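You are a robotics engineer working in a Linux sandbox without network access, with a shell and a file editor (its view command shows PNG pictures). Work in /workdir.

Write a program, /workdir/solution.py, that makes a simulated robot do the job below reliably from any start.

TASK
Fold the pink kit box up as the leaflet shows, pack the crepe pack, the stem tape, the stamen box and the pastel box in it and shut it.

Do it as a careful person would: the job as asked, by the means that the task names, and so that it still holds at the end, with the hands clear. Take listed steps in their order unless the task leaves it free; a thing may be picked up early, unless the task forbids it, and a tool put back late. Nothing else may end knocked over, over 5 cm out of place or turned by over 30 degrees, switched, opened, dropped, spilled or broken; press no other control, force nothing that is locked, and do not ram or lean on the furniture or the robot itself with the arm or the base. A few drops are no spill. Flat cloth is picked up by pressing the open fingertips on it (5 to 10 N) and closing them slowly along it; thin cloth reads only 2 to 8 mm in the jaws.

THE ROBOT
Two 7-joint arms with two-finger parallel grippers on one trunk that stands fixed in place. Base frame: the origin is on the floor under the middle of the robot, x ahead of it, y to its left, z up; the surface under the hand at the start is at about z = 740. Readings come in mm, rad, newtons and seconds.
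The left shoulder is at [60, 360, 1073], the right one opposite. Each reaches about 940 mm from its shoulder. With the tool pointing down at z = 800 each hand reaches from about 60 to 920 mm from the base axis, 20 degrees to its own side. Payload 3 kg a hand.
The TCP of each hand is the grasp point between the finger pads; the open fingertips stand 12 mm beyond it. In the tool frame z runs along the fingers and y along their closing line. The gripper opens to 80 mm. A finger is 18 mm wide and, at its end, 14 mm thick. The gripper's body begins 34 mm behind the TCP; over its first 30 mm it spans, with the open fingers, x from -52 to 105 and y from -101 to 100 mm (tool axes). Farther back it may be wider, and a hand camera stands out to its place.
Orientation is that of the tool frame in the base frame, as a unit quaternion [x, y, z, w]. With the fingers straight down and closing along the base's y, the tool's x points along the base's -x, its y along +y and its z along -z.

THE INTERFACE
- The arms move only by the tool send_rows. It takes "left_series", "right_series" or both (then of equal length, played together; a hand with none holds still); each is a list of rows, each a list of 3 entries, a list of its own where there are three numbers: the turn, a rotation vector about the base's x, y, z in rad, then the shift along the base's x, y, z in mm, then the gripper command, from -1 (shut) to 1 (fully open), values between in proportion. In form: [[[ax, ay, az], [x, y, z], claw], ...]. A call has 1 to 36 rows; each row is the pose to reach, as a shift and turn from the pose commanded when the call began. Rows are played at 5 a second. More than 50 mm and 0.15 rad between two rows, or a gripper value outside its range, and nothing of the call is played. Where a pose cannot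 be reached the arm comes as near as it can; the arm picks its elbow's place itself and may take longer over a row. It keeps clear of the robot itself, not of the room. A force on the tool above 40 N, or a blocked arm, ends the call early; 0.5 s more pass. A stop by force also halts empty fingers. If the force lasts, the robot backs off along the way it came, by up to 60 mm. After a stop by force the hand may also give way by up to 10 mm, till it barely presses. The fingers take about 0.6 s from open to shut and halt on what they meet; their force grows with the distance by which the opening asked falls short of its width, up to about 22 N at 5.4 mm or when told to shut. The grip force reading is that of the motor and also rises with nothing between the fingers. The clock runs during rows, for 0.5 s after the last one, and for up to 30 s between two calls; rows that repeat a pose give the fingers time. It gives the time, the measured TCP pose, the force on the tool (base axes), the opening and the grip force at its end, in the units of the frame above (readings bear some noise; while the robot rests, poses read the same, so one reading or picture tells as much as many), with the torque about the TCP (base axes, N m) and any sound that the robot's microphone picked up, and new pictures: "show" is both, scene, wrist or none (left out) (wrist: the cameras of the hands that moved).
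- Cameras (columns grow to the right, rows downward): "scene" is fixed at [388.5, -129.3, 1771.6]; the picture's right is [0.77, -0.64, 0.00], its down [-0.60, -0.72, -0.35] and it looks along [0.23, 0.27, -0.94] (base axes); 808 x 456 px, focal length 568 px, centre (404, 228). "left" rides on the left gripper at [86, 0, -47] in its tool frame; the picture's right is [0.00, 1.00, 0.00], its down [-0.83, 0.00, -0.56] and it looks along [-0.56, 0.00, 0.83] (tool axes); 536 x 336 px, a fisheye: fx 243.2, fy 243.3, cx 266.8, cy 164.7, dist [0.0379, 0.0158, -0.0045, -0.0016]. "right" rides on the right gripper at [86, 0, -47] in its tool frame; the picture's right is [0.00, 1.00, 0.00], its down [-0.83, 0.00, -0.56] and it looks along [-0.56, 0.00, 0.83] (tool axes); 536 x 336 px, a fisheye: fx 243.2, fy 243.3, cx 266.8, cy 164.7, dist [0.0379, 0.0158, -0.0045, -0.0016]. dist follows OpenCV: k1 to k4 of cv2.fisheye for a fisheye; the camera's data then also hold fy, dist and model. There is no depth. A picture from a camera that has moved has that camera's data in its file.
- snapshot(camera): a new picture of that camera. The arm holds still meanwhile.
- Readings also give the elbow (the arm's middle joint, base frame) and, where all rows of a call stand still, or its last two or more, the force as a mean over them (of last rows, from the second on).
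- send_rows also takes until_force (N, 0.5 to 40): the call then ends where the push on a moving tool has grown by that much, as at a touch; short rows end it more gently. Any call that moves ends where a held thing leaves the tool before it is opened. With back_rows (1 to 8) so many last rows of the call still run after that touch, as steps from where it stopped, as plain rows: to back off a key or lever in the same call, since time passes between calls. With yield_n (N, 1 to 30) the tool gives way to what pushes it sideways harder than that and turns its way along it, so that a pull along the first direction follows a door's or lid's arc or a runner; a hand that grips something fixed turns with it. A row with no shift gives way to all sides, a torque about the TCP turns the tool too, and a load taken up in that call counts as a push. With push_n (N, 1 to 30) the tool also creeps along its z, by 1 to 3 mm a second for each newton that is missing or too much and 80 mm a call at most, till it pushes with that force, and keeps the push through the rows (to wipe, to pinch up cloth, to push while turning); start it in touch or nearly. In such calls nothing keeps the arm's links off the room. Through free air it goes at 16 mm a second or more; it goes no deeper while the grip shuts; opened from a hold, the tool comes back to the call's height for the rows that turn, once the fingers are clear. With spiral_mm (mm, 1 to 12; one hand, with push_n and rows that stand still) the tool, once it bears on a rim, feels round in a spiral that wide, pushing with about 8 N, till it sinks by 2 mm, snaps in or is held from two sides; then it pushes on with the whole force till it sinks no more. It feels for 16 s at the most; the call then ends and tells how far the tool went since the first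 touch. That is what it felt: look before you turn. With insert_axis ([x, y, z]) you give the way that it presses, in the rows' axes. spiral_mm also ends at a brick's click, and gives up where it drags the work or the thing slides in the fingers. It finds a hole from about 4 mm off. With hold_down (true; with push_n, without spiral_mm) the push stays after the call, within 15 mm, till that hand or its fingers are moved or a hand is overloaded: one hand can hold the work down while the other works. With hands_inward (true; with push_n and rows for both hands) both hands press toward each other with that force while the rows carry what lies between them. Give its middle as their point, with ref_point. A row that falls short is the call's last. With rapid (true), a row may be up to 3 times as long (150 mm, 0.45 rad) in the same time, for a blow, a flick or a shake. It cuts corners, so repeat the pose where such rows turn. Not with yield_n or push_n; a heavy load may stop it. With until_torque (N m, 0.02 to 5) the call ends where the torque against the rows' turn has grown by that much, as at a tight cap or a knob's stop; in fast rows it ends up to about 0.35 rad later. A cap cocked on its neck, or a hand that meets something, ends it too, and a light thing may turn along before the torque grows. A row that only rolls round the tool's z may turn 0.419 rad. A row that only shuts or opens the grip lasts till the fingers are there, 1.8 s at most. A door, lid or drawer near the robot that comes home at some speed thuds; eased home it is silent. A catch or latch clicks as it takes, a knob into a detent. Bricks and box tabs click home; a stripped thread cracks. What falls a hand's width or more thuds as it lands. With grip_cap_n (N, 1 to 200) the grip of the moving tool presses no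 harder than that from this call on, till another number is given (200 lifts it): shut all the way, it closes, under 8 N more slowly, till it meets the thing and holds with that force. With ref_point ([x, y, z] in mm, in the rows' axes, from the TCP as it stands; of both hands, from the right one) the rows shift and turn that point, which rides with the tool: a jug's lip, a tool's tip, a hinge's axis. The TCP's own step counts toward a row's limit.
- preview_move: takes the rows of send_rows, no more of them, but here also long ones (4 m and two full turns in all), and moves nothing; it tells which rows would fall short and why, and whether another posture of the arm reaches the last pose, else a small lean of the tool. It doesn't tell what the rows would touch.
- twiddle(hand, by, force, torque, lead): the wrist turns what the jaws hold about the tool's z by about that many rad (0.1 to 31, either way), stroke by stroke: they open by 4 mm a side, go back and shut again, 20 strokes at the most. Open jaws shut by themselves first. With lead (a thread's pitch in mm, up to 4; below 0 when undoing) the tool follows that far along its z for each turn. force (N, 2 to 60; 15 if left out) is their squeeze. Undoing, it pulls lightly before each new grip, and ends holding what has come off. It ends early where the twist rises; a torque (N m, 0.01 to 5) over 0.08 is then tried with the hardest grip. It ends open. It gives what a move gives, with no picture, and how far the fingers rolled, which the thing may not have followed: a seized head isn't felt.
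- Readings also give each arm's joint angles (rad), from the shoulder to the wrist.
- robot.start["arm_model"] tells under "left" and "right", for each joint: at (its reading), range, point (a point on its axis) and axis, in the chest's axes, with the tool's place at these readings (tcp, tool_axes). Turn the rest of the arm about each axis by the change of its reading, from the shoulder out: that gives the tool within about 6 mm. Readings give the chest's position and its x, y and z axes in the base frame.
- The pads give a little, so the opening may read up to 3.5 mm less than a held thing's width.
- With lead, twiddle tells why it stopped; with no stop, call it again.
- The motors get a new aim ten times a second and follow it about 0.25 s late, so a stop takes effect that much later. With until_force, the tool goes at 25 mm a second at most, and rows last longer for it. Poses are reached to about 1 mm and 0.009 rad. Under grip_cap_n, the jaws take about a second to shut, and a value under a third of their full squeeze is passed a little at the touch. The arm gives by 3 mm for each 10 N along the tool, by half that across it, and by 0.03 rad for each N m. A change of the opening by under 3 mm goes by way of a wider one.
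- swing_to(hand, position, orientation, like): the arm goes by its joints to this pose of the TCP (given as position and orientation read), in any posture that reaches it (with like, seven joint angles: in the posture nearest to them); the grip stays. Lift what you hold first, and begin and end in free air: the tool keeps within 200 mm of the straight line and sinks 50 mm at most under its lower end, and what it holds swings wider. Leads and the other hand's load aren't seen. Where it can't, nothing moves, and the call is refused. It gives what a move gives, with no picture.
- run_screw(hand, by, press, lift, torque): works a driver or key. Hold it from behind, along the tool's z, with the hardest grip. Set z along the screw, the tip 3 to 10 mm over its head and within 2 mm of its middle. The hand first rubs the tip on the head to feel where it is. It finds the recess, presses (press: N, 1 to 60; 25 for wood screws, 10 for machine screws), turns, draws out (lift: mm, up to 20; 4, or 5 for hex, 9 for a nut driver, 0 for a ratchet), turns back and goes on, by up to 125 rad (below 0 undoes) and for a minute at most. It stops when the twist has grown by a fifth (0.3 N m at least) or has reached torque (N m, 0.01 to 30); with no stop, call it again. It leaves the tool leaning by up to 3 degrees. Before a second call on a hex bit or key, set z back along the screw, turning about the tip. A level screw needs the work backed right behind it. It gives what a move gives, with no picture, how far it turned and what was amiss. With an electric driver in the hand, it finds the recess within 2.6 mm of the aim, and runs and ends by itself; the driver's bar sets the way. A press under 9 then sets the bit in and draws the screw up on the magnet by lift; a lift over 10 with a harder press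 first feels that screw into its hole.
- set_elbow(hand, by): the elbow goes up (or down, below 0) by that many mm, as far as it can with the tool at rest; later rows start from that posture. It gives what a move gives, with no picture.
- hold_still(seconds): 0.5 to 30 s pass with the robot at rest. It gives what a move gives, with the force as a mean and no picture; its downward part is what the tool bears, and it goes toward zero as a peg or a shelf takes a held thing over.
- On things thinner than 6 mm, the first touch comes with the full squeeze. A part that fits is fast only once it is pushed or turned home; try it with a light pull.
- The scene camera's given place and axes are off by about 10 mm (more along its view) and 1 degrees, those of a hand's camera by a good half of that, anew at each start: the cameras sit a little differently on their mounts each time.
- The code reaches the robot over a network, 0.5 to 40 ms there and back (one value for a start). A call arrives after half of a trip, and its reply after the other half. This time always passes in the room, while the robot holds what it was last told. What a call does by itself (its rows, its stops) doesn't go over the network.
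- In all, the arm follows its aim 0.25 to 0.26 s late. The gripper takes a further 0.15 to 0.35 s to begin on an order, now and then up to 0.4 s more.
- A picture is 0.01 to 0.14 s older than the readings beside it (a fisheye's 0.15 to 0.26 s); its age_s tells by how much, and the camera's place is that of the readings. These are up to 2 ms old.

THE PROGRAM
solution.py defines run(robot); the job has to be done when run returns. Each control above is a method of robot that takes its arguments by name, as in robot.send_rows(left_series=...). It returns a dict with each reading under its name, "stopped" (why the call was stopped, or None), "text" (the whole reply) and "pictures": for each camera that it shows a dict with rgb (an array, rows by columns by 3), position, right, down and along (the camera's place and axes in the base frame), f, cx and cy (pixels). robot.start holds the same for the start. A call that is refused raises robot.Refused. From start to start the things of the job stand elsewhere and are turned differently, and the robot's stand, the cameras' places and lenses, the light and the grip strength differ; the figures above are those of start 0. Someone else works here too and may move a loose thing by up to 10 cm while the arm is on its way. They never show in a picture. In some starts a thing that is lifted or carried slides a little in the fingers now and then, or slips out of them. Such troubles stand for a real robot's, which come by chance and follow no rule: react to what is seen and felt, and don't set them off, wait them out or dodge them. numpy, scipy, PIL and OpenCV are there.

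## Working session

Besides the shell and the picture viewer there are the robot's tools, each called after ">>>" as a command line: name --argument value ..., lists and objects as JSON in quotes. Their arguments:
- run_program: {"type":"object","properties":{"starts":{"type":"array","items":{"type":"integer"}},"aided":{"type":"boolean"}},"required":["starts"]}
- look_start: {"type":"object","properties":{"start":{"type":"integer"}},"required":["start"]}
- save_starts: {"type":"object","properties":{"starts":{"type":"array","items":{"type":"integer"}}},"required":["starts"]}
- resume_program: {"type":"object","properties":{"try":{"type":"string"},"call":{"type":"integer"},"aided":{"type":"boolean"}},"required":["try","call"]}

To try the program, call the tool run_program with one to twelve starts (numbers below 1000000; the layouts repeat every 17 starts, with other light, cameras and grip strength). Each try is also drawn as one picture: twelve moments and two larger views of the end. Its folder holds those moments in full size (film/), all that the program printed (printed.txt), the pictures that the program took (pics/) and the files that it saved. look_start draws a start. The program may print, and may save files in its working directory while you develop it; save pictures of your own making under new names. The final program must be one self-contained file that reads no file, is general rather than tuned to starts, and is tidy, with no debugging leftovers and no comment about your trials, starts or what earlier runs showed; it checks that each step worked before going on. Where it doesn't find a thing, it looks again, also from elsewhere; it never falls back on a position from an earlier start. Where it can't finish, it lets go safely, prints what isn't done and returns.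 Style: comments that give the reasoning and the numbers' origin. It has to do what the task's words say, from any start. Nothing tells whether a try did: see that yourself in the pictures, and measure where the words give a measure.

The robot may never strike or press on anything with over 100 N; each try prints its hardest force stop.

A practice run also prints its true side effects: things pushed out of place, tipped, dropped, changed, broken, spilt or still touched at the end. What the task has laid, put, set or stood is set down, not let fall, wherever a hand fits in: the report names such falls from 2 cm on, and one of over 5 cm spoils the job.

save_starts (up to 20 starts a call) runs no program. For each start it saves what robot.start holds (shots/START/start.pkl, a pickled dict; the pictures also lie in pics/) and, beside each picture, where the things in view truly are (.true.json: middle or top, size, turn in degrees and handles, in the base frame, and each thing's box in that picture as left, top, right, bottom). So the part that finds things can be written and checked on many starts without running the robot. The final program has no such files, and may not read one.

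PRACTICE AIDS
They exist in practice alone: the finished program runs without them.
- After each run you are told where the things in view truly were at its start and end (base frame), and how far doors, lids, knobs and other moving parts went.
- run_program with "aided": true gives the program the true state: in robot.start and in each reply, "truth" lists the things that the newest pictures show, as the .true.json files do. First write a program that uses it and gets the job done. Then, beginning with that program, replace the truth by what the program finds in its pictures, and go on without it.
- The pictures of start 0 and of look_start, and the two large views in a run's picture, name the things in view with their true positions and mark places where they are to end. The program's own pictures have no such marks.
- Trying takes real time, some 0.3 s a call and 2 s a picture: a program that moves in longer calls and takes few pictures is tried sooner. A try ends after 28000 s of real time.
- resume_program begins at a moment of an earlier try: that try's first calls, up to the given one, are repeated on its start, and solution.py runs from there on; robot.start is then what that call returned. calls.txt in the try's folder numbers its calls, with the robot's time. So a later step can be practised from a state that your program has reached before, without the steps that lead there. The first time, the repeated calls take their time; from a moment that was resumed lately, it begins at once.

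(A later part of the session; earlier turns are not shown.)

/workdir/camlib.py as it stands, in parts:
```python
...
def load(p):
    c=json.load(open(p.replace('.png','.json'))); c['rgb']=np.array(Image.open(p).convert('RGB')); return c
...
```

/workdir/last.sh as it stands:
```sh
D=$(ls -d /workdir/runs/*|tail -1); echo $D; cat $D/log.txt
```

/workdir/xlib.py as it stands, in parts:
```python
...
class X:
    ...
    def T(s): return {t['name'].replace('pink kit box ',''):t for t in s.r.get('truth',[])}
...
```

View /workdir/runs/014_start1/film.png

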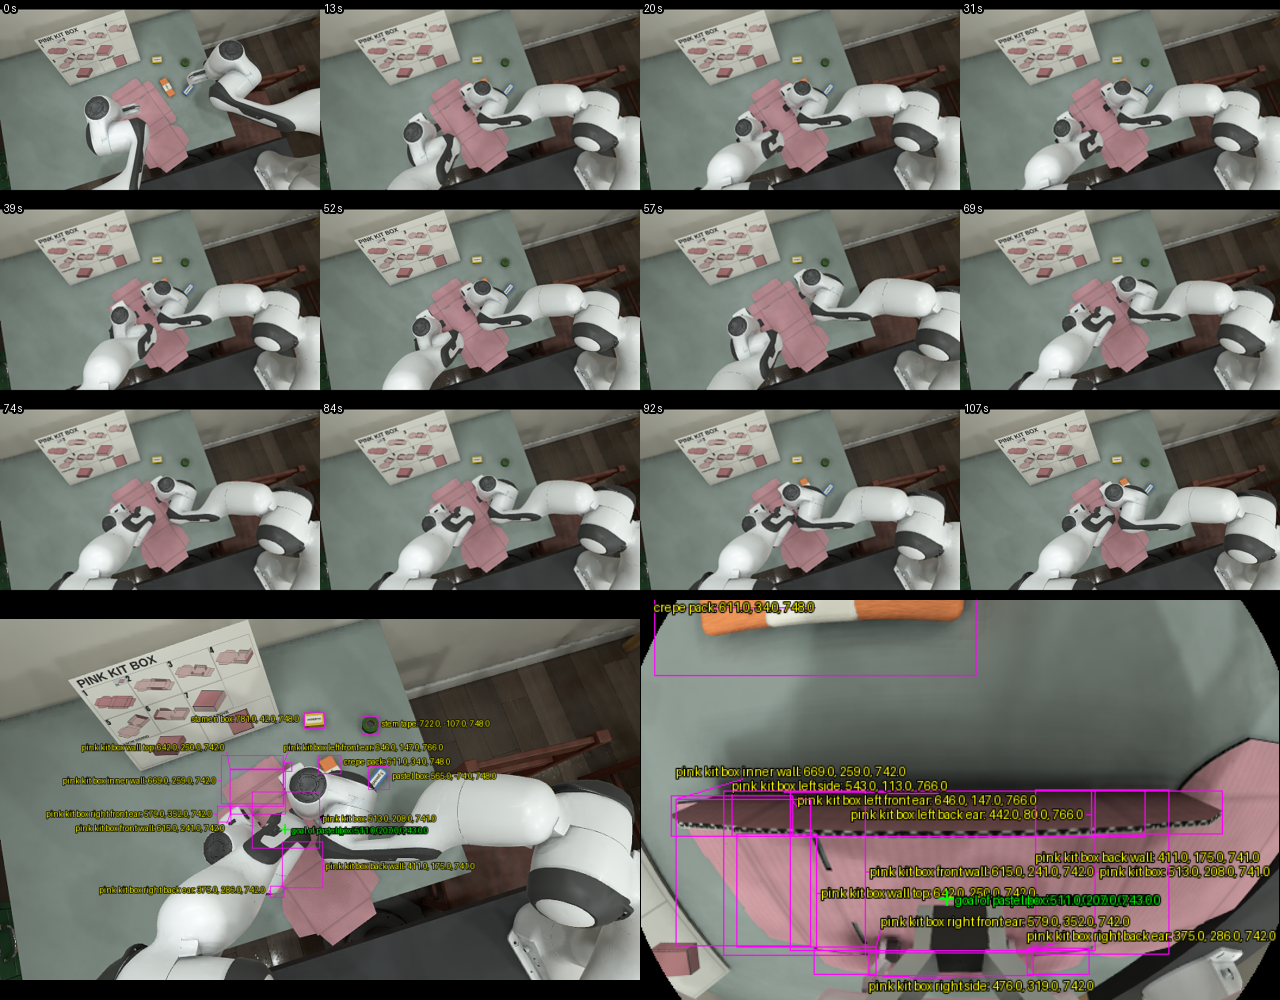

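```bash
cd /workdir; tail -5 runs/014_start1/calls.txt | cut -c1-400; cat > kin.py <<'EOF'
import pickle,numpy as np
from scipy.spatial.transform import Rotation as Rot
from scipy.optimize import least_squares
A=np.array
M=pickle.load(open('/workdir/shots/1/start.pkl','rb'))['arm_model']
def rod(a,t):
    K=A([[0,-a[2],a[1]],[a[2],0,-a[0]],[-a[1],a[0],0]]); return np.eye(3)+np.sin(t)*K+(1-np.cos(t))*K@K
def rx(d): return rod([1,0,0],np.radians(d))
def ry(d): return rod([0,1,0],np.radians(d))
def rz(d): return rod([0,0,1],np.radians(d))
def down(c): return rz(c)@np.diag([1.,-1,-1])
def fk(h,q):
    m=M[h]; R=np.eye(3); t=A([0,0,1073.]); P=[];X=[]
    for i in range(7):
        p=A(m['point'][i]); a=A(m['axis'][i]); P.append(R@p+t); X.append(R@a)
        r=rod(a/np.linalg.norm(a),q[i]-m['at'][i]); t=t+R@(p-r@p); R=R@r
    return R@A(m['tcp'])+t,R@A(m['tool_axes']).T,A(P),A(X)
def ik(h,p,R,j3=0):
    m=M[h]; lo,hi=A(m['range']).T; best=None
    sh=A(m['point'][0]); az=np.arctan2(p[1]-sh[1],p[0]-sh[0])
    for j7 in (-2.8,-.8,1.2):
        q0=A([-az,.4,0,2,0,.7,j7])
        def f(q):
            a,b,_,_=fk(h,q); return np.r_[a-p,200*Rot.from_matrix(b@R.T).as_rotvec(),1*(q[2]-j3)]
        r=least_squares(f,q0,bounds=(lo+.03,hi-.03),max_nfev=40)
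        e=np.linalg.norm(r.fun[:6])
        if best is None or e<best[1]: best=(r.x,e)
        if e<.2: break
    return best
def caps(h,q):
    p,R,P,X=fk(h,q); x,y,z=R.T
    f=-X[4]; s=X[5]   # forearm direction, side of the forearm plate
    u=-X[2]
    return {'upper':(P[1]+u*100,P[1]+u*260,60),'elbow':(P[3]-60*X[3],P[3]+60*X[3],60),
      'fore':(P[4]-310*f,P[4]-210*f,58),'plate':(P[4]-200*f+70*s,P[4]-40*f+85*s,30),'wrist':(P[4]-5*s,P[4]+80*s,50),
      'j7':(p-z*255,p-z*120,46),'link6':(P[4],p-z*210,45),'hand':(p-z*62-75*y,p-z*62+75*y,29),'box':(p-z*90-30*x-15*y,p-z*90-30*x+15*y,35),'cam':(p-z*55+85*x,p-z*80+50*x,25),'fing':(p-45*y,p+45*y,12)}
def segd(a,b,c,d):
    t=np.linspace(0,1,15)[:,None]; P=a+(b-a)*t; v=d-c
    k=np.clip((P-c)@v/(v@v),0,1)[:,None]; return np.linalg.norm(P-c-k*v,axis=1).min()
def clear(ql,qr):
    L=caps('left',ql);Rr=caps('right',qr)
    return min((round(segd(*a[:2],*b[:2])-a[2]-b[2]),n,m) for n,a in L.items() for m,b in Rr.items())
def W(box,p,R,ref=(0,0,12)):
    B=rz(box[2]); R=B@R; return A([*box[:2],740.])+B@A(p,float)-R@A(ref,float),R
def pair(box,l,r):
    ql,el=ik('left',*W(box,*l)); qr,er=ik('right',*W(box,*r))
    return round(el),round(er),clear(ql,qr)
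EOF
cat > k1.py <<'EOF'
from kin import *
for r in (240,260,280,300,330,760,790,820):
    q,e=ik('left',A([60+r,360,752]),down(90)); print(r,np.round(q,2),round(e,1))
S=(-8.5,0,12)
for box in ((513,208,108),(520,250,95),(520,230,90),(520,200,90),(520,200,80)):
    print(box,pair(box,((55,0,0),ry(15)@down(0)),((-78,0,36),down(180),S)),pair(box,((55,0,0),ry(15)@down(0)),((-60,0,26),down(180),S)),pair(box,((62,0,28),down(0),S),((-55,0,0),rz(180)@ry(15)@down(0))))
EOF
python k1.py
```

```text
41 103.0 s send_rows
42 103.0 s snapshot
43 103.9 s send_rows
44 105.1 s send_rows
45 106.5 s send_rows
240 [ 0.51  0.34 -0.15  2.83  1.95  0.05 -3.15] 0.0
260 [ 0.52  0.34 -0.16  2.81  1.77  0.06 -2.98] 0.0
280 [ 0.4   0.34 -0.07  2.8   1.58  0.02 -2.83] 0.0
300 [ 0.29  0.34 -0.    2.8   1.33 -0.   -2.61] 0.0
330 [ 0.21  0.34 -0.    2.8   0.87 -0.   -2.24] 0.0
760 [-0.    1.13 -0.    1.12 -0.    0.9  -1.57] 0.0
790 [-0.    1.31 -0.    0.77 -0.    1.06 -1.57] 0.0
820 [ 0.    1.48 -0.    0.47  0.    1.14 -1.57] 15.7
(513, 208, 108) (0, 0, (-7, 'box', 'plate')) (0, 0, (-24, 'box', 'plate')) (0, 0, (0, 'box', 'plate'))
(520, 250, 95) (0, 0, (-10, 'box', 'plate')) (0, 0, (-30, 'box', 'plate')) (0, 0, (22, 'box', 'plate'))
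(520, 230, 90) (0, 0, (-3, 'box', 'plate')) (0, 0, (-21, 'box', 'plate')) (0, 0, (21, 'box', 'plate'))
(520, 200, 90) (0, 0, (-3, 'fing', 'fore')) (0, 0, (-13, 'fing', 'fore')) (0, 0, (26, 'box', 'box'))
(520, 200, 80) (0, 0, (-11, 'fing', 'fore')) (0, 0, (-24, 'fing', 'fore')) (0, 0, (26, 'box', 'box'))
```

```bash
cd /workdir; python - <<'EOF'
import re
s=open('kin.py').read()
a=s.index('def ik('); b=s.index('def caps')
s=s[:a]+'''def ik(h,p,R,j3=0):
    m=M[h]; lo,hi=A(m['range']).T
    sh=A(m['point'][0]); az=np.arctan2(p[1]-sh[1],p[0]-sh[0])
    j7=(np.arctan2(R[1,0],R[0,0])-az-np.pi+.785+np.pi)%(2*np.pi)-np.pi-.785
    q=A([-az,.6,j3,2,0,.55,j7])
    for i in range(60):
        a,b,P,X=fk(h,q); e=np.r_[p-a,200*Rot.from_matrix(R@b.T).as_rotvec()]
        if np.linalg.norm(e)<.05: break
        J=np.r_[np.cross(X,a-P).T,200*X.T]; J[:,2]=0
        d=np.linalg.solve(J.T@J+30*np.eye(7),J.T@e); q=np.clip(q+d*min(1,.2/abs(d).max()),lo+.03,hi-.03)
    return q,np.linalg.norm(e)
'''+s[b:]
open('kin.py','w').write(s)
EOF
python k1.py
```

```text
240 [-0.    0.27  0.    3.01  0.   -0.25 -1.57] 68.3
260 [ 0.    0.29  0.    3.01  0.   -0.2  -1.57] 32.5
280 [ 0.    0.3   0.    3.    0.   -0.16 -1.57] 0.0
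300 [ 0.    0.3   0.    2.95  0.   -0.11 -1.57] 0.0
330 [-0.    0.32  0.    2.87  0.   -0.05 -1.57] 0.0
760 [-0.    1.13  0.    1.12 -0.    0.9  -1.57] 0.0
790 [-0.    1.31  0.    0.77 -0.    1.06 -1.57] 0.0
820 [-0.    1.51  0.    0.4  -0.    1.22 -1.57] 20.7
(513, 208, 108) (0, 625, (12, 'box', 'cam')) (0, 345, (-5, 'box', 'plate')) (0, 566, (2, 'box', 'cam'))
(520, 250, 95) (0, 0, (-10, 'box', 'plate')) (0, 0, (-30, 'box', 'plate')) (0, 446, (15, 'box', 'hand'))
(520, 230, 90) (0, 0, (-3, 'box', 'plate')) (0, 0, (-21, 'box', 'plate')) (0, 374, (7, 'box', 'hand'))
(520, 200, 90) (0, 0, (3, 'box', 'plate')) (0, 0, (-13, 'box', 'plate')) (0, 451, (15, 'box', 'hand'))
(520, 200, 80) (0, 0, (-4, 'fing', 'fore')) (0, 0, (-24, 'fing', 'fore')) (0, 0, (26, 'box', 'box'))
```

```bash
cd /workdir; python -c "
from kin import *
print(M['right'])"
```

```text
{'at': [0.35814, 0.08988, 0.09198, 2.1958, -0.01082, 0.85643, 0.45693], 'range': [[-2.86234, 2.86234], [-1.72788, 1.72788], [-2.86234, 2.86234], [0.10472, 3.03687], [-2.86234, 2.86234], [-0.57596, 3.12414], [-3.64774, 2.07694]], 'point': [[60.0, -360.0, 0.0], [60.0, -360.0, 0.0], [86.5, -350.1, 314.7], [160.5, -314.3, 307.4], [469.8, -163.3, 118.1], [469.8, -163.3, 118.1], [548.7, -124.4, 11.1]], 'axis': [[0.0, 0.0, 1.0], [-0.3505, 0.9366, 0.0], [0.084, 0.0314, 0.996], [-0.4348, 0.9005, 0.0082], [0.678, 0.3333, -0.6552], [-0.4412, 0.8974, 0.0001], [-0.0001, 0.0, -1.0]], 'slides': [False, False, False, False, False, False, False], 'tcp': [548.7, -124.4, -88.9], 'tool_axes': [[-1.0, 0.0, 0.0001], [0.0, 1.0, 0.0], [-0.0001, 0.0, -1.0]]}
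```

```bash
cd /workdir; python - <<'EOF'
s=open('kin.py').read()
s=s.replace("j7=(np.arctan2(R[1,0],R[0,0])-az-np.pi+.785+np.pi)%(2*np.pi)-np.pi-.785\n    q=A([-az,","sg=1 if h=='left' else -1; j7=(sg*(np.arctan2(R[1,0],R[0,0])-az)+.785)%(2*np.pi)-np.pi-.785\n    q=A([-sg*az,")
s=s.replace("f=-X[4]; s=X[5] ","sg=1 if h=='left' else -1; f=-sg*X[4]; s=-sg*X[5] ")
open('kin.py','w').write(s)
EOF
sed -i '2,3d' k1.py; python k1.py
```

```text
(513, 208, 108) (0, 0, (-5, 'wrist', 'j7')) (0, 0, (-22, 'wrist', 'j7')) (0, 0, (-8, 'wrist', 'wrist'))
(520, 250, 95) (0, 0, (-10, 'wrist', 'j7')) (0, 0, (-27, 'wrist', 'j7')) (0, 0, (-10, 'wrist', 'wrist'))
(520, 230, 90) (0, 0, (-9, 'wrist', 'j7')) (0, 0, (-27, 'wrist', 'j7')) (0, 0, (-8, 'wrist', 'wrist'))
(520, 200, 90) (0, 0, (-7, 'wrist', 'j7')) (0, 0, (-24, 'wrist', 'j7')) (0, 0, (-12, 'wrist', 'wrist'))
(520, 200, 80) (0, 0, (-10, 'wrist', 'j7')) (0, 0, (-27, 'wrist', 'j7')) (0, 0, (1, 'wrist', 'wrist'))
```

```bash
cd /workdir; cat > k1.py <<'EOF'
from kin import *
S=(-8.5,0,12)
T=lambda az,t: rz(az)@ry(t)@down(0)
for box in ((520,250,95),(520,230,105)):
    print(box)
    print(' lift r',pair(box,((120,0,30),down(0),S),((-60,0,0),T(180,5))))
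    print(' lift l',pair(box,((60,0,0),T(0,5)),((-120,0,30),down(180),S)))
    for t in (15,20): print(' sym',t,pair(box,((60,0,26),T(0,t),S),((-60,0,26),T(180,t),S)))
    for hold in (((0,115,0),T(90,15)),((0,260,0),T(90,10)),((-45,215,0),T(180,15))):
        print(' hold',hold[0])
        for nm,l in (('re',((60,70,32),down(0))),('re0',((100,120,32),down(0))),('le',((-60,70,32),down(180))),('le0',((-120,120,32),down(180))),('lf',((-120,-120,32),down(180))),('lf1',((-70,-45,32),down(180))),('str',((0,-45,35),down(0))),('iw',((0,-190,0),down(-90)))): print('   ',nm,pair(box,l,hold))
EOF
python k1.py
```

```text
(520, 250, 95)
 lift r (0, 0, (33, 'wrist', 'wrist'))
 lift l (0, 0, (21, 'wrist', 'wrist'))
 sym 15 (0, 0, (36, 'wrist', 'wrist'))
 sym 20 (0, 0, (58, 'wrist', 'wrist'))
 hold (0, 115, 0)
    re (0, 0, (-88, 'wrist', 'j7'))
    re0 (0, 0, (-47, 'wrist', 'j7'))
    le (6, 0, (-58, 'wrist', 'j7'))
    le0 (42, 0, (-54, 'wrist', 'wrist'))
    lf (0, 0, (103, 'plate', 'fore'))
    lf1 (0, 0, (25, 'wrist', 'wrist'))
    str (0, 0, (18, 'hand', 'box'))
    iw (0, 0, (122, 'fore', 'j7'))
 hold (0, 260, 0)
    re (0, 0, (32, 'wrist', 'j7'))
    re0 (0, 0, (-5, 'wrist', 'j7'))
    le (6, 0, (18, 'wrist', 'wrist'))
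    le0 (42, 0, (-21, 'wrist', 'wrist'))
    lf (0, 0, (104, 'upper', 'j7'))
    lf1 (0, 0, (121, 'upper', 'j7'))
    str (0, 0, (128, 'upper', 'j7'))
    iw (0, 0, (100, 'upper', 'j7'))
 hold (-45, 215, 0)
    re (0, 0, (22, 'wrist', 'j7'))
    re0 (0, 0, (45, 'wrist', 'j7'))
    le (6, 0, (-58, 'wrist', 'j7'))
    le0 (42, 0, (-86, 'wrist', 'j7'))
    lf (0, 0, (112, 'plate', 'j7'))
    lf1 (0, 0, (51, 'wrist', 'j7'))
    str (0, 0, (68, 'wrist', 'j7'))
    iw (0, 0, (163, 'upper', 'plate'))
(520, 230, 105)
 lift r (0, 0, (27, 'wrist', 'wrist'))
 lift l (0, 0, (5, 'wrist', 'wrist'))
 sym 15 (0, 0, (7, 'wrist', 'wrist'))
 sym 20 (0, 0, (31, 'wrist', 'wrist'))
 hold (0, 115, 0)
    re (0, 0, (-64, 'wrist', 'j7'))
    re0 (0, 0, (-15, 'hand', 'hand'))
    le (50, 0, (-61, 'wrist', 'j7'))
    le0 (39, 0, (-52, 'wrist', 'wrist'))
    lf (25, 0, (108, 'fore', 'j7'))
    lf1 (26, 0, (31, 'hand', 'box'))
    str (0, 0, (17, 'wrist', 'j7'))
    iw (0, 0, (131, 'plate', 'j7'))
 hold (0, 260, 0)
    re (0, 0, (25, 'wrist', 'j7'))
    re0 (0, 0, (0, 'wrist', 'j7'))
    le (50, 0, (28, 'wrist', 'link6'))
    le0 (39, 0, (-19, 'wrist', 'wrist'))
    lf (25, 0, (137, 'elbow', 'fore'))
    lf1 (26, 0, (138, 'wrist', 'wrist'))
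    str (0, 0, (137, 'wrist', 'j7'))
    iw (0, 0, (156, 'upper', 'j7'))
 hold (-45, 215, 0)
    re (0, 0, (34, 'wrist', 'wrist'))
    re0 (0, 0, (19, 'wrist', 'wrist'))
    le (50, 0, (-40, 'wrist', 'j7'))
    le0 (39, 0, (-74, 'wrist', 'j7'))
    lf (25, 0, (110, 'plate', 'j7'))
    lf1 (26, 0, (48, 'wrist', 'j7'))
    str (0, 0, (70, 'wrist', 'j7'))
    iw (0, 0, (166, 'elbow', 'plate'))
```

```bash
cd /workdir
cat > m_motion.py <<'EOF'
import cv2
import numpy as np
from scipy.optimize import least_squares
from scipy.spatial.transform import Rotation

LEFT, RIGHT = HANDS = ("left", "right")
SHOULDER = {LEFT: np.array([60.0, 360.0]), RIGHT: np.array([60.0, -360.0])}
TABLE = 740.0
TIP = (0, 0, 12)        # tool axes: the middle between the fingertips
FLANK = (-8.5, 0, 12)   # the fingertips' edge on the side away from the camera


class Trouble(Exception):
    """A step did not work."""


def vec(*values):
    return np.array(values, float)


def sin(degrees):
    return np.sin(np.radians(degrees))


def cos(degrees):
    return np.cos(np.radians(degrees))


def bearing(v):
    return np.degrees(np.arctan2(v[1], v[0]))


def wrap(degrees, period=360):
    return (degrees + period / 2) % period - period / 2


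def rx(a):
    return np.array([[1, 0, 0], [0, cos(a), -sin(a)], [0, sin(a), cos(a)]])


def ry(a):
    return np.array([[cos(a), 0, sin(a)], [0, 1, 0], [-sin(a), 0, cos(a)]])


def rz(a):
    return np.array([[cos(a), -sin(a), 0], [sin(a), cos(a), 0], [0, 0, 1]])


def rotvec(matrix):
    return Rotation.from_matrix(matrix).as_rotvec()


def turn(vector):
    return Rotation.from_rotvec(vector).as_matrix()


def down(camera, lean=0, roll=0):
    """Fingers down and the camera toward the bearing `camera`; the hand leans toward
    its camera by `lean`, and `roll` lifts the finger to the left of that bearing."""
    return rz(camera) @ ry(lean) @ rx(roll) @ np.diag([1.0, -1.0, -1.0])


class Pose:
    """Place and axes of a TCP in the base frame, and the opening of its fingers."""

    def __init__(self, place, axes, gap):
        self.place, self.axes, self.gap = np.array(place, float), axes, gap

    def shifted(self, by):
        return Pose(self.place + by, self.axes, self.gap)

    def opened(self, gap):
        return Pose(self.place, self.axes, gap)

    def raised(self, height):
        """The same with the fingertips at least so high over the table."""
        return self.shifted(vec(0, 0, max(0, TABLE + TIP[2] + height - self.place[2])))


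class Frame:
    """Axes that lie on the table: those of the box or of an item."""

    def __init__(self, x, y, yaw):
        self.origin, self.yaw, self.axes = vec(x, y, TABLE), yaw, rz(yaw)

    def world(self, points):
        return np.asarray(points, float) @ self.axes.T + self.origin

    def local(self, points):
        return (np.asarray(points, float) - self.origin) @ self.axes

    def pose(self, point, axes, gap, ref=TIP):
        """The pose that puts the tool's point `ref` on `point` of this frame."""
        axes = self.axes @ axes
        return Pose(self.world(point) - axes @ vec(*ref), axes, gap)


ROOM = Frame(0, 0, 0)


class Arms:
    """Turns absolute poses into rows, and keeps track of the commanded poses."""

    def __init__(self, robot):
        self.robot, self.now = robot, robot.start
        self.aim = {hand: self.measured(hand) for hand in HANDS}

    def measured(self, hand):
        axes = Rotation.from_quat(self.now[hand + "_orientation"]).as_matrix()
        return Pose(self.now[hand + "_position"], axes, self.now[hand + "_opening"])

    def point(self, hand, ref=TIP):
        pose = self.measured(hand)
        return pose.place + pose.axes @ vec(*ref)

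    def force(self, hand):
        return vec(*self.now.get(hand + "_mean force", self.now[hand + "_contact_force"]))

    def wait(self, seconds):
        self.now = self.robot.hold_still(seconds=seconds)

    def rows(self, paths, step):
        """Cuts paths with equally many poses into rows of at most `step` mm or step/100 rad."""
        rows = {hand: [self.aim[hand]] for hand in paths}
        for goals in zip(*paths.values()):
            legs = [(rows[hand][-1], goal, rotvec(goal.axes @ rows[hand][-1].axes.T))
                    for hand, goal in zip(paths, goals)]
            count = 1 + int(max(max(np.linalg.norm(b.place - a.place) / step,
                                    np.linalg.norm(spin) / min(0.14, step / 100))
                                for a, b, spin in legs))
            for hand, (a, b, spin) in zip(paths, legs):
                rows[hand] += [Pose(a.place + (b.place - a.place) * t, turn(spin * t) @ a.axes, b.gap)
                               for t in np.arange(1, count + 1) / count]
        return {hand: poses[1:] for hand, poses in rows.items()}

    def series(self, rows):
        return {hand + "_series": [[rotvec(pose.axes @ self.aim[hand].axes.T).tolist(),
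                                    (pose.place - self.aim[hand].place).tolist(),
                                    float(np.clip(pose.gap / 40 - 1, -1, 1))] for pose in poses]
                for hand, poses in rows.items()}

    def together(self, paths, step=30, rest=0, **options):
        """Plays a path for one hand or each. True where an until_force touch ended it."""
        rows = self.rows({h: p if isinstance(p, list) else [p] for h, p in paths.items()}, step)
        rows = {hand: poses + poses[-1:] * rest for hand, poses in rows.items()}
        for first in range(0, len(next(iter(rows.values()))), 36):
            part = {hand: poses[first:first + 36] for hand, poses in rows.items()}
            self.now = self.robot.send_rows(**self.series(part), **options)
            self.aim.update({hand: poses[-1] for hand, poses in part.items()})
            stopped, short = self.now["stopped"], "out of reach" in self.now["text"]
            if stopped or short:
                # An overload makes the measured pose the commanded one for both hands.
                overload = "passed its limit" in self.now["text"]
                for hand in HANDS if overload else part:
                    self.aim[hand] = self.measured(hand).opened(self.aim[hand].gap)
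                if overload or short or "until_force" not in options:
                    raise Trouble(stopped or "a pose is out of the arm's reach")
                return True
        return False

    def move(self, hand, path, step=30, rest=0, **options):
        return self.together({hand: path}, step, rest, **options)

    def rise(self, *hands, height=80):
        self.together({hand: self.aim[hand].raised(height) for hand in hands}, step=20)

    def route(self, hand, goal, height):
        """Up, across and down, with the wrist turning the way that its last joint allows."""
        start, end = self.aim[hand].raised(height), goal.raised(height)
        # Joint 7 follows the hand's turn less the arm's; its range is centred on -45 degrees.
        mirror = 1 if hand == LEFT else -1
        swing = bearing(end.place[:2] - SHOULDER[hand]) - bearing(start.place[:2] - SHOULDER[hand])
        to_centre = swing + mirror * (-45 - np.degrees(self.now[hand + "_joint angles"][6]))
        spin = to_centre + wrap(bearing(end.axes[:, 0]) - bearing(start.axes[:, 0]) - to_centre)
        tip = rotvec(rz(-spin) @ end.axes @ start.axes.T)
        across = [Pose(start.place + (end.place - start.place) * t,
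                       rz(spin * t) @ turn(tip * t) @ start.axes, goal.gap) for t in (1 / 3, 2 / 3, 1)]
        return [start] + across + [goal]

    def travel(self, goals, height=80, step=35):
        self.together({hand: self.route(hand, goal, height) for hand, goal in goals.items()}, step, rest=1)

EOF
cat > m_job.py <<'EOF'

SIDE_OF = {LEFT: 1, RIGHT: -1}
OTHER = {LEFT: RIGHT, RIGHT: LEFT}


class Job:
    def __init__(self, robot):
        self.arms = Arms(robot)
        self.box = None

    def note(self, *a):
        pass

    def at(self, point, axes, gap, ref=TIP):
        return self.box.pose(point, axes, gap, ref)

    def felt(self, hand):
        return self.arms.force(hand) @ self.box.axes

    # ---- the blank's place

    def stroke(self, shift, spin):
        """Both hands press on the flat blank and slide and turn it about the middle of its floor."""
        def pads(t, height):
            middle = self.box.world((0, 15, 0))[:2] + shift * t
            frame = Frame(*middle, 5 + spin * (t - 0.5))
            return {hand: frame.pose((0, 118 * side, height), down(100 * side, 15), 40)
                    for hand, side in SIDE_OF.items()}
        arms = self.arms
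        arms.travel(pads(0, 12), height=40)
        arms.together(pads(0, 1.5), step=2, rest=1)
        arms.together({hand: [pads(t, 1.5)[hand] for t in np.linspace(0.2, 1, 5)] for hand in HANDS}, step=8, rest=1)
        self.note("stroke", shift, spin)
        arms.rise(*HANDS, height=120)

    def slide_blank(self, x, y, yaw, slack):
        for _ in range(16):
            self.look()
            spin = 0 if yaw is None else wrap(yaw - self.box.yaw)
            shift = vec(x, y) - self.box.world((0, 69, 0))[:2]
            if abs(spin) < 4 and np.linalg.norm(shift) < slack:
                return
            spin = np.clip(spin / 0.75, -40, 40)
            shift = shift / 0.75 + self.box.axes[:2, 0] * 54 * np.radians(spin)
            self.stroke(shift * min(1, 110 / np.linalg.norm(shift)), spin)
        raise Trouble("the blank does not slide to its place")

    # ---- creases

    def hold(self, hand, x, y, camera, lean=0, gap=80):
        arms, axes = self.arms, down(camera, lean)
        arms.travel({hand: self.at((x, y, 13), axes, gap)})
        arms.move(hand, self.at((x, y, -2), axes, gap), step=2, rest=3)
        wrong = arms.force(hand) - vec(0, 0, 20)
        arms.move(hand, arms.aim[hand].shifted(np.clip(wrong / vec(4, 4, 2.7), -6, 6)), step=2, rest=3)
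        self.note("hold")

    def pry(self, hand, crease, out, width, angle):
        """Lifts a flap that lies flat by its cut edge."""
        arms = self.arms
        frame = Frame(*self.box.world((*crease, 0))[:2], self.box.yaw + out)
        gap = 44
        span = gap / 2 + 12
        first, second = (-8.5, -span, 12), (-8.5, span, 12)

        def lead(reach, height, roll=0):
            return frame.pose((reach, span, height), down(4, 0, roll), gap, first)

        def follow(reach, height, swivel, roll):
            return frame.pose((reach, -span, height), down(swivel, 0, roll), gap, second)
        arms.travel({hand: lead(width + 5, 9)})
        arms.move(hand, lead(width + 5, -1.5), step=1.5, rest=1)
        reach = width - 3
        for _ in range(4):
            arms.move(hand, lead(reach, -1.5), step=0.7, rest=3)
            force = arms.force(hand) @ frame.axes
            push = force[0] - 0.4 * force[2]
            self.note("push")
            if push > 7:
                break
            reach -= (9.5 - push) / 3
        arms.move(hand, lead(reach - 0.5, 7.5, 5.5), step=1.5, rest=3)
        self.note("up")
        arms.move(hand, follow(reach - 0.5, 1, -4, 5.5), step=3, rest=3)
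        self.note("swap")
        arms.move(hand, [follow((reach + 2) * cos(a), width * sin(a) - 7, 0 if a > 25 else -4, 0) for a in np.linspace(15, angle, 6)], step=3, rest=3)
        self.note("top")
        push = (arms.force(hand) @ frame.axes)[0]
        arms.move(hand, follow(width + 8, width * sin(angle) - 4, 0, 0), step=8)
        return push > 1.2
EOF
cat > dev.py <<'EOF'

LOG=open('log.txt','w')
def log(*a):
    print(*[str(np.round(x,1).tolist()).replace(' ','') if isinstance(x,(np.ndarray,float)) else x for x in a],file=LOG,flush=True)
class Dev(Job):
    quiet=()
    def __init__(s,robot):
        super().__init__(robot); s.TT={}; s.last=HANDS
        tg=s.arms.together
        def t(paths,*a,**k):
            s.last=list(paths)
            try: return tg(paths,*a,**k)
            except Trouble:
                s.note('TROUBLE'); log([l[:250] for l in s.arms.now['text'].split('\n') if not l.startswith(('left_','right_','time','chest','left joints','right joints','truth','stops so'))],*[np.array(s.arms.now[h+'_joint angles']) for h in HANDS]); raise
        s.arms.together=t
        s.truth(); s.box=s.true_box()
    def truth(s,r=None):
        s.TT.update({t['name'].replace('pink kit box ',''):t for t in (r or s.arms.now).get('truth',[])}); return s.TT
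    def true_box(s):
        b=s.TT['pink kit box']; return Frame(*b['centre'][:2],b['yaw'])
    def snap(s,*cams):
        for c in cams: s.arms.now={**s.arms.now,**s.arms.robot.snapshot(camera=c)}; s.truth()
    def look(s,*a,**k):
        s.truth(); s.box=s.true_box()
    def state(s):
        T=s.truth(); b=T['pink kit box']
        return ' '.join(str(int(v)) for v in [*b['centre'],b['yaw'],b.get('tilt',0)])+'|'+' '.join(''.join(w[0] for w in n.split())+'=%.0f'%t['now'] for n,t in sorted(T.items()) if abs(t.get('now',0))>.9)
    def note(s,*a):
        if a[0] in s.quiet: return
        st=s.state(); h,p=st.split('|'); old=getattr(s,'old',[]); s.old=p.split()
        log(*a,*[x for h_ in s.last for x in (h_[0].upper(),s.box.local(s.arms.point(h_)),'F',s.felt(h_),'g%.0f'%s.arms.now[h_+'_opening'])],h,'|',*[w for w in p.split() if w not in old],*[w.split('=')[0]+'=0' for w in old if w.split('=')[0]+'=' not in p])
EOF
cat > e.py <<'EOF'
def run(robot):
    j=Dev(robot); a=j.arms
    j.slide_blank(470,300,None,30); j.slide_blank(470,300,95,30); j.slide_blank(451,244,95,12)
    log([np.round(a.now[h+'_joint angles'],1) for h in HANDS])
    a.travel({LEFT:j.at((170,0,80),down(0),44),RIGHT:j.at((-60,0,80),down(180,5),80)}); j.snap('left','right')
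    j.hold(RIGHT,-60,0,180,5)
    j.pry(LEFT,(91.5,0),0,51.5,50); j.look()
    a.travel({RIGHT:j.at((-170,0,80),down(180),44),LEFT:j.at((60,0,80),down(0,5),80)})
    j.hold(LEFT,60,0,0,5)
    j.pry(RIGHT,(-91.5,0),180,51.5,50); a.rise(*HANDS); j.note('end')
EOF
echo 'cd /workdir; cat m_motion.py $(ls m_vision.py 2>/dev/null) m_job.py dev.py ${1:-e.py} > solution.py; python -m py_compile solution.py' > mk.sh; sh mk.sh
```

```text
(no output)
```

>>> run_program --starts '[2]' --aided true

```text
start 2: the program crashed; ended at 16 s after 7 calls; force stops 1, the hardest at 40 N; side effects: kit box front is still touched; picture: runs/015_start2/film.png
truly, at the start (base frame, mm): pink kit box middle [605.0, 191.0, 741.0], turned 32.0 degrees; crepe pack middle [509.0, -184.0, 748.0], turned 84.0 degrees; pink kit box inside top [605.0, 192.0, 743.0], turned 32.0 degrees; stem tape middle [750.0, -182.0, 748.0], turned 102.0 degrees; stamen box middle [574.0, -74.0, 748.0], turned 16.0 degrees; pastel box middle [734.0, -47.0, 748.0], turned 77.0 degrees; pink kit box left back ear middle [450.0, 218.0, 741.0], turned to 0.0 degrees (shut 90.0, open 0.0); pink kit box left side middle [506.0, 128.0, 741.0], turned to 0.0 degrees (shut 90.0, open 0.0); pink kit box back wall middle [548.0, 281.0, 741.0], turned to -0.0 degrees (shut 90.0, open 0.0); pink kit box left lid wing middle [402.0, 313.0, 741.0], turned to 0.0 degrees (shut 90.0, open 0.0); pink kit box lid middle [494.0, 368.0, 741.0], turned to 0.0 degrees (shut 90.0, open 0.0); pink kit box left front ear middle [564.0, 37.0, 741.0], turned to -0.0 degrees (shut 90.0, open 0.0); pink kit box front wall middle [663.0, 100.0, 741.0], turned to -0.0 degrees (shut 90.0, open 0.0); pink kit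 box right back ear middle [647.0, 344.0, 741.0], turned to 0.0 degrees (shut 90.0, open 0.0); pink kit box right side middle [704.0, 253.0, 741.0], turned to 0.0 degrees (shut 90.0, open 0.0); pink kit box wall top middle [678.0, 76.0, 741.0], turned to -0.0 degrees (shut 90.0, open 0.0)
truly, at the end (base frame, mm): pink kit box middle [532.0, 246.0, 742.0], turned 39.0 degrees; crepe pack middle [509.0, -184.0, 748.0], turned 84.0 degrees; pink kit box inside top [531.0, 248.0, 743.0], turned 39.0 degrees; stem tape middle [750.0, -182.0, 748.0], turned 102.0 degrees; stamen box middle [574.0, -74.0, 748.0], turned 16.0 degrees; pastel box middle [734.0, -47.0, 748.0], turned 77.0 degrees; pink kit box right back ear middle [555.0, 403.0, 742.0], turned to -0.0 degrees (shut 90.0, open 0.0); pink kit box left front ear middle [509.0, 89.0, 742.0], turned to 0.1 degrees (shut 90.0, open 0.0); pink kit box left side middle [441.0, 172.0, 742.0], turned to 0.0 degrees (shut 90.0, open 0.0); pink kit box back wall middle [464.0, 329.0, 742.0], turned to -0.0 degrees (shut 90.0, open 0.0); pink kit box front wall middle [600.0, 163.0, 741.0], turned to 0.0 degrees (shut 90.0, open 0.0); pink kit box right side middle [623.0, 320.0, 742.0], turned to 0.0 degrees (shut 90.0, open 0.0); pink kit box wall top middle [618.0, 141.0, 742.0], turned to 0.1 degrees (shut 90.0, open 0.0); pink kit box right lid wing middle [481.0, 478.0, 742.0], turned to 0.2 degrees (shut 90.0, open 0.0); pink kit box inner wall middle [636.0, 119.0, 742.0], turned to 0.0 degrees (shut 90.0, open 0.0); pink kit box lid middle [400.0, 409.0, 741.0], turned to 0.0 degrees (shut 90.0, open 0.0)
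truly, parts that move: pink kit box left back ear turns from 90 (shut) to 0 (open) degrees: 0 at the start, 0 to 0 on the way, 0 at the end; pink kit box left side turns from 90 (shut) to 0 (open) degrees: 0 at the start, 0 to 0 on the way, 0 at the end; pink kit box back wall turns from 90 (shut) to 0 (open) degrees: -0 at the start, -0 to -0 on the way, -0 at the end; pink kit box left lid wing turns from 90 (shut) to 0 (open) degrees: 0 at the start, 0 to 0 on the way, 0 at the end; pink kit box lid turns from 90 (shut) to 0 (open) degrees: 0 at the start, 0 to 0 on the way, 0 at the end; pink kit box left front ear turns from 90 (shut) to 0 (open) degrees: -0 at the start, -0 to 0.1 on the way, 0.1 at the end; pink kit box front wall turns from 90 (shut) to 0 (open) degrees: -0 at the start, -0 to -0 on the way, 0 at the end; pink kit box right back ear turns from 90 (shut) to 0 (open) degrees: 0 at the start, 0 to 0 on the way, -0 at the end
Traceback (most recent call last):
  File "solution.py", line 306, in run
    j.slide_blank(470,300,None,30); j.slide_blank(470,300,95,30); j.slide_blank(451,244,95,12)
                                    ~~~~~~~~~~~~~^^^^^^^^^^^^^^^
  File "solution.py", line 227, in slide_blank
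    self.stroke(shift * min(1, 110 / np.linalg.norm(shift)), spin)
    ~~~~~~~~~~~^^^^^^^^^^^^^^^^^^^^^^^^^^^^^^^^^^^^^^^^^^^^^^^^^^^
  File "solution.py", line 214, in stroke
    arms.together({hand: [pads(t, 1.5)[hand] for t in np.linspace(0.2, 1, 5)] for hand in HANDS}, step=8, rest=1)
    ~~~~~~~~~~~~~^^^^^^^^^^^^^^^^^^^^^^^^^^^^^^^^^^^^^^^^^^^^^^^^^^^^^^^^^^^^^^^^^^^^^^^^^^^^^^^^^^^^^^^^^^^^^^^^
  File "solution.py", line 284, in t
    try: return tg(paths,*a,**k)
                ~~^^^^^^^^^^^^^^
  File "solution.py", line 157, in together
    raise Trouble(stopped or "a pose is out of the arm's reach")
<run_path>.Trouble: stopped in row 5 (right hand): the force on the tool passed its limit at 40 N (the readings are from after the stop); the commanded pose is now the measured one
```

```bash
cd /workdir; sh last.sh
```

```text
/workdir/runs/015_start2
stroke [-97.9,50.2] 0.0 L [-2.1,213.4,5.3] F [2.1,-3.2,9.2] g40 R [-109.0,3.8,5.6] F [2.0,-3.4,6.7] g40 533 240 741 34 0 |
TROUBLE L [82.9,106.2,5.8] F [0.3,0.1,-0.2] g40 R [-76.4,-66.9,5.4] F [-1.6,-0.2,1.3] g40 532 246 742 39 0 |
['stopped in row 5 (right hand): the force on the tool passed its limit at 40 N (the readings are from after the stop); the commanded pose is now the measured one'] [-0.5,0.5,0.4,2.4,0.2,0.3,-1.9] [0.5,0.8,0.3,1.9,-0.2,0.3,-0.3]
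```

```bash
cd /workdir; python - <<'EOF'
s=open('m_job.py').read()
s=s.replace('''        arms.together({hand: [pads(t, 1.5)[hand] for t in np.linspace(0.2, 1, 5)] for hand in HANDS}, step=8, rest=1)
''','''        try:
            arms.together({hand: [pads(t, 1.5)[hand] for t in np.linspace(0.2, 1, 5)] for hand in HANDS}, step=8, rest=1)
        except Trouble:
            pass
''')
open('m_job.py','w').write(s)
s=open('dev.py').read()
s+='''def guarded(f):
    def run(robot):
        import traceback
        try: f(robot)
        except Exception: log(traceback.format_exc()[-420:])
    return run
'''
s=s.replace("[l[:250] for","[l.replace('(the readings are from after the stop); the commanded pose is now the measured one','')[:250] for")
open('dev.py','w').write(s)
EOF
sed -i '1i @guarded' e.py; sh mk.sh
```

```text
(no output)
```

>>> run_program --starts '[2]' --aided true

```text
start 2: the program ran to its end; ended at 109 s after 49 calls; force stops 0; side effects: none; picture: runs/016_start2/film.png
truly, at the start (base frame, mm): pink kit box middle [605.0, 191.0, 741.0], turned 32.0 degrees; crepe pack middle [509.0, -184.0, 748.0], turned 84.0 degrees; pink kit box inside top [605.0, 192.0, 743.0], turned 32.0 degrees; stem tape middle [750.0, -182.0, 748.0], turned 102.0 degrees; stamen box middle [574.0, -74.0, 748.0], turned 16.0 degrees; pastel box middle [734.0, -47.0, 748.0], turned 77.0 degrees; pink kit box left back ear middle [450.0, 218.0, 741.0], turned to 0.0 degrees (shut 90.0, open 0.0); pink kit box left side middle [506.0, 128.0, 741.0], turned to 0.0 degrees (shut 90.0, open 0.0); pink kit box back wall middle [548.0, 281.0, 741.0], turned to -0.0 degrees (shut 90.0, open 0.0); pink kit box left lid wing middle [402.0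, 313.0, 741.0], turned to 0.0 degrees (shut 90.0, open 0.0); pink kit box lid middle [494.0, 368.0, 741.0], turned to 0.0 degrees (shut 90.0, open 0.0); pink kit box left front ear middle [564.0, 37.0, 741.0], turned to -0.0 degrees (shut 90.0, open 0.0); pink kit box front wall middle [663.0, 100.0, 741.0], turned to -0.0 degrees (shut 90.0, open 0.0); pink kit box right back ear middle [647.0, 344.0, 741.0], turned to 0.0 degrees (shut 90.0, open 0.0); pink kit box right side middle [704.0, 253.0, 741.0], turned to 0.0 degrees (shut 90.0, open 0.0); pink kit box wall top middle [678.0, 76.0, 741.0], turned to -0.0 degrees (shut 90.0, open 0.0)
truly, at the end (base frame, mm): pink kit box middle [522.0, 245.0, 741.0], turned 96.0 degrees; crepe pack middle [509.0, -184.0, 748.0], turned 84.0 degrees; pink kit box inside top [521.0, 245.0, 743.0], turned 96.0 degrees; stem tape middle [750.0, -182.0, 748.0], turned 102.0 degrees; stamen box middle [574.0, -74.0, 748.0], turned 16.0 degrees; pastel box middle [734.0, -47.0, 748.0], turned 77.0 degrees; pink kit box left side middle [534.0, 130.0, 751.0], turned to 20.7 degrees (shut 90.0, open 0.0); pink kit box right side middle [511.0, 360.0, 750.0], turned to 20.4 degrees (shut 90.0, open 0.0); pink kit box left front ear middle [641.0, 141.0, 751.0], turned to 0.2 degrees (shut 90.0, open 0.0); pink kit box left back ear middle [428.0, 120.0, 751.0], turned to 0.4 degrees (shut 90.0, open 0.0); pink kit box right back ear middle [405.0, 349.0, 750.0], turned to 0.2 degrees (shut 90.0, open 0.0); pink kit box right front ear middle [618.0, 370.0, 751.0], turned to 0.3 degrees (shut 90.0, open 0.0); pink kit box back wall middle [416.0, 235.0, 742.0], turned to 0.0 degrees (shut 90.0, open 0.0); pink kit box front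 wall middle [629.0, 256.0, 742.0], turned to 0.2 degrees (shut 90.0, open 0.0); pink kit box wall top middle [658.0, 259.0, 742.0], turned to 0.2 degrees (shut 90.0, open 0.0); pink kit box inner wall middle [686.0, 261.0, 742.0], turned to -0.0 degrees (shut 90.0, open 0.0)
truly, parts that move: pink kit box left back ear turns from 90 (shut) to 0 (open) degrees: 0 at the start, 0 to 0.4 on the way, 0.4 at the end; pink kit box left side turns from 90 (shut) to 0 (open) degrees: 0 at the start, 0 to 47.9 on the way, 20.7 at the end; pink kit box back wall turns from 90 (shut) to 0 (open) degrees: -0 at the start, -0 to 0.1 on the way, 0 at the end; pink kit box left lid wing turns from 90 (shut) to 0 (open) degrees: 0 at the start, 0 to 0.3 on the way, 0.3 at the end; pink kit box lid turns from 90 (shut) to 0 (open) degrees: 0 at the start, 0 to 0 on the way, 0 at the end; pink kit box left front ear turns from 90 (shut) to 0 (open) degrees: -0 at the start, -0 to 0.3 on the way, 0.2 at the end; pink kit box front wall turns from 90 (shut) to 0 (open) degrees: -0 at the start, -0 to 0.2 on the way, 0.2 at the end; pink kit box right back ear turns from 90 (shut) to 0 (open) degrees: 0 at the start, 0 to 0.2 on the way, 0.2 at the end
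```

```bash
cd /workdir; sh last.sh
```

```text
/workdir/runs/016_start2
stroke [-97.9,50.2] 0.0 L [-2.1,213.5,5.4] F [-0.2,-4.9,8.9] g40 R [-109.1,3.7,5.4] F [1.4,-2.6,8.1] g40 533 239 741 35 0 |
stroke [-0.3,27.6] 40.0 L [38.5,154.1,5.2] F [3.4,-2.8,10.8] g39 R [-5.0,-79.5,5.4] F [-3.4,0.8,12.5] g40 531 268 741 61 0 |
stroke [18.7,31.0] 40.0 L [108.3,107.9,5.4] F [1.9,-3.4,10.7] g39 R [-32.8,-83.4,5.4] F [-2.0,-1.0,8.4] g40 546 303 741 91 0 |
stroke [-9.4,2.6] 5.3 L [121.1,35.9,5.1] F [-1.3,-4.8,8.3] g39 R [-113.4,10.6,5.4] F [-0.4,1.8,6.5] g40 540 307 741 95 0 |
stroke [-25.7,-74.6] 0.0 L [48.3,45.5,5.3] F [3.1,-0.6,9.8] g40 R [-188.5,45.7,5.4] F [0.7,0.0,5.2] g40 521 245 741 96 0 |
[array([-1.1,  0.1,  1.1,  2.7,  0.4,  0.4, -1.7]), array([ 0.2,  0.6,  0.6,  2. , -0.3,  0.5, -0.6])]
hold R [-59.4,-0.6,3.8] F [-2.5,4.1,16.6] g80 521 245 741 96 0 |
push L [154.1,1.0,0.4] F [7.5,1.1,5.8] g44 522 245 741 96 0 |
push L [153.9,0.6,0.4] F [9.8,1.9,5.9] g44 522 245 741 96 0 |
up L [152.0,1.4,4.0] F [8.5,-0.5,-1.3] g44 522 244 741 96 0 | rs=8
swap L [152.2,0.5,3.9] F [6.6,0.3,0.1] g44 522 244 741 96 0 | rs=7
top L [134.9,0.5,33.1] F [7.4,1.6,2.4] g44 522 243 741 96 0 | ls=1 rs=47
hold L [60.4,0.1,3.7] F [-0.3,2.2,17.9] g80 522 243 741 96 0 | rs=20
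push R [-153.1,-1.6,0.3] F [-6.6,0.9,4.4] g44 523 243 741 96 0 |
push R [-152.4,-2.1,0.5] F [-8.8,1.6,5.4] g44 523 244 741 96 0 |
push R [-152.4,-2.1,0.5] F [-9.8,1.3,7.1] g44 523 244 741 96 0 |
push R [-152.0,-2.3,0.5] F [-10.8,0.3,7.2] g44 523 244 741 96 0 |
up R [-151.1,-1.7,3.6] F [-8.4,-1.4,-0.1] g44 523 244 742 96 0 | ls=8
swap R [-151.0,0.4,3.8] F [-7.8,-0.5,1.0] g44 523 244 741 96 0 |
top R [-132.6,-0.5,32.4] F [-6.5,-1.6,1.0] g44 523 246 741 96 0 | ls=48
end L [61.1,0.8,79.3] F [-0.2,0.0,0.2] g80 R [-159.2,-0.6,81.1] F [-0.2,0.2,-0.3] g44 522 245 741 96 0 | ls=21
```

```bash
cd /workdir; tail -2 runs/016_start2/calls.txt; cat >> m_job.py <<'EOF'

    def overfold(self, creases, width, angle, dwell, lean=18, gap=60):
        """Bends raised flaps far past the upright and keeps them there, so that they spring back to it."""
        arms, radius = self.arms, width - 10
        way = [(width + 6, 7, 0), (width - 3, 7, 0)]
        way += [(width * cos(a) + 1.5, width * sin(a) - 10, lean * (a - 30) / 60) for a in (40, 60)]
        way += [(radius * cos(a) + 1.5 * sin(a), 1.5 + radius * sin(a) - 1.5 * cos(a), lean * min(1, (a - 30) / 60))
                for a in np.linspace(75, angle, 8)]
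        back = way[:4:-1] + [(width * 0.7, radius + 5, lean)]
        paths, backs = {}, {}
        for hand, (crease, out) in creases.items():
            frame = Frame(*self.box.world((*crease, 0))[:2], self.box.yaw + out)
            paths[hand], backs[hand] = ([frame.pose((x, 0, z), down(0, tilt), gap, FLANK) for x, z, tilt in points]
                                        for points in (way, back))
        arms.travel({hand: path[0] for hand, path in paths.items()})
        arms.together(paths, step=6, rest=3)
        self.note("over")
        arms.wait(dwell)
        self.note("dwell")
        arms.together(backs, step=8, rest=2)
        self.note("free")
        arms.rise(*paths)

    def pinch_wall(self, hand, x, y, camera, lean=0, height=32):
        arms, pose = self.arms, self.at((x, y, height), down(camera, lean), 50)
        arms.travel({hand: pose.raised(65)})
        arms.move(hand, pose, step=10)
        arms.move(hand, pose.opened(0), rest=3)
        self.note("pinch")

    def fold_ear(self, hand, side, end, angle=155, lean=12):
        arms, axes, path = self.arms, down(90 - 90 * side, lean), []
        for a in np.linspace(-25, angle, 16):
            along, normal = vec(-side * sin(a), end * cos(a), 0), vec(-side * cos(a), -end * sin(a), 0)
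            thick = 8.5 * abs(normal[0]) + 14 * abs(normal[1]) + 1.5
            path.append(self.at(vec(side * 95, end * 78.2, 32) + 38 * along - thick * normal, axes, 0))
        arms.travel({hand: path[0]}, height=65)
        arms.move(hand, path, step=12, rest=3)
        self.note("ear")
        arms.wait(4)
        arms.move(hand, path[:7:-2], step=15)
        arms.rise(hand, height=65)
        self.note("ear free")
EOF
cat > e.py <<'EOF'
@guarded
def run(robot):
    j=Dev(robot); a=j.arms
    j.overfold({LEFT:((91.5,0),0),RIGHT:((-91.5,0),180)},51.5,142,30); j.look(); j.snap('left')
    for h,s in SIDE_OF.items():
        j.pinch_wall(OTHER[h],-s*91.5,0,90)
        for e in (1,-1): j.fold_ear(h,s,e)
        j.snap('scene')
        a.move(OTHER[h],a.aim[OTHER[h]].opened(50),rest=2); a.rise(OTHER[h]); j.look(); j.note('open')
        a.travel({LEFT:j.at((130,0,80),down(90),50),RIGHT:j.at((-130,0,80),down(180,10),0)})
    j.snap('left','right')
EOF
sh mk.sh
```

```text
48 106.8 s send_rows
49 108.5 s send_rows
```

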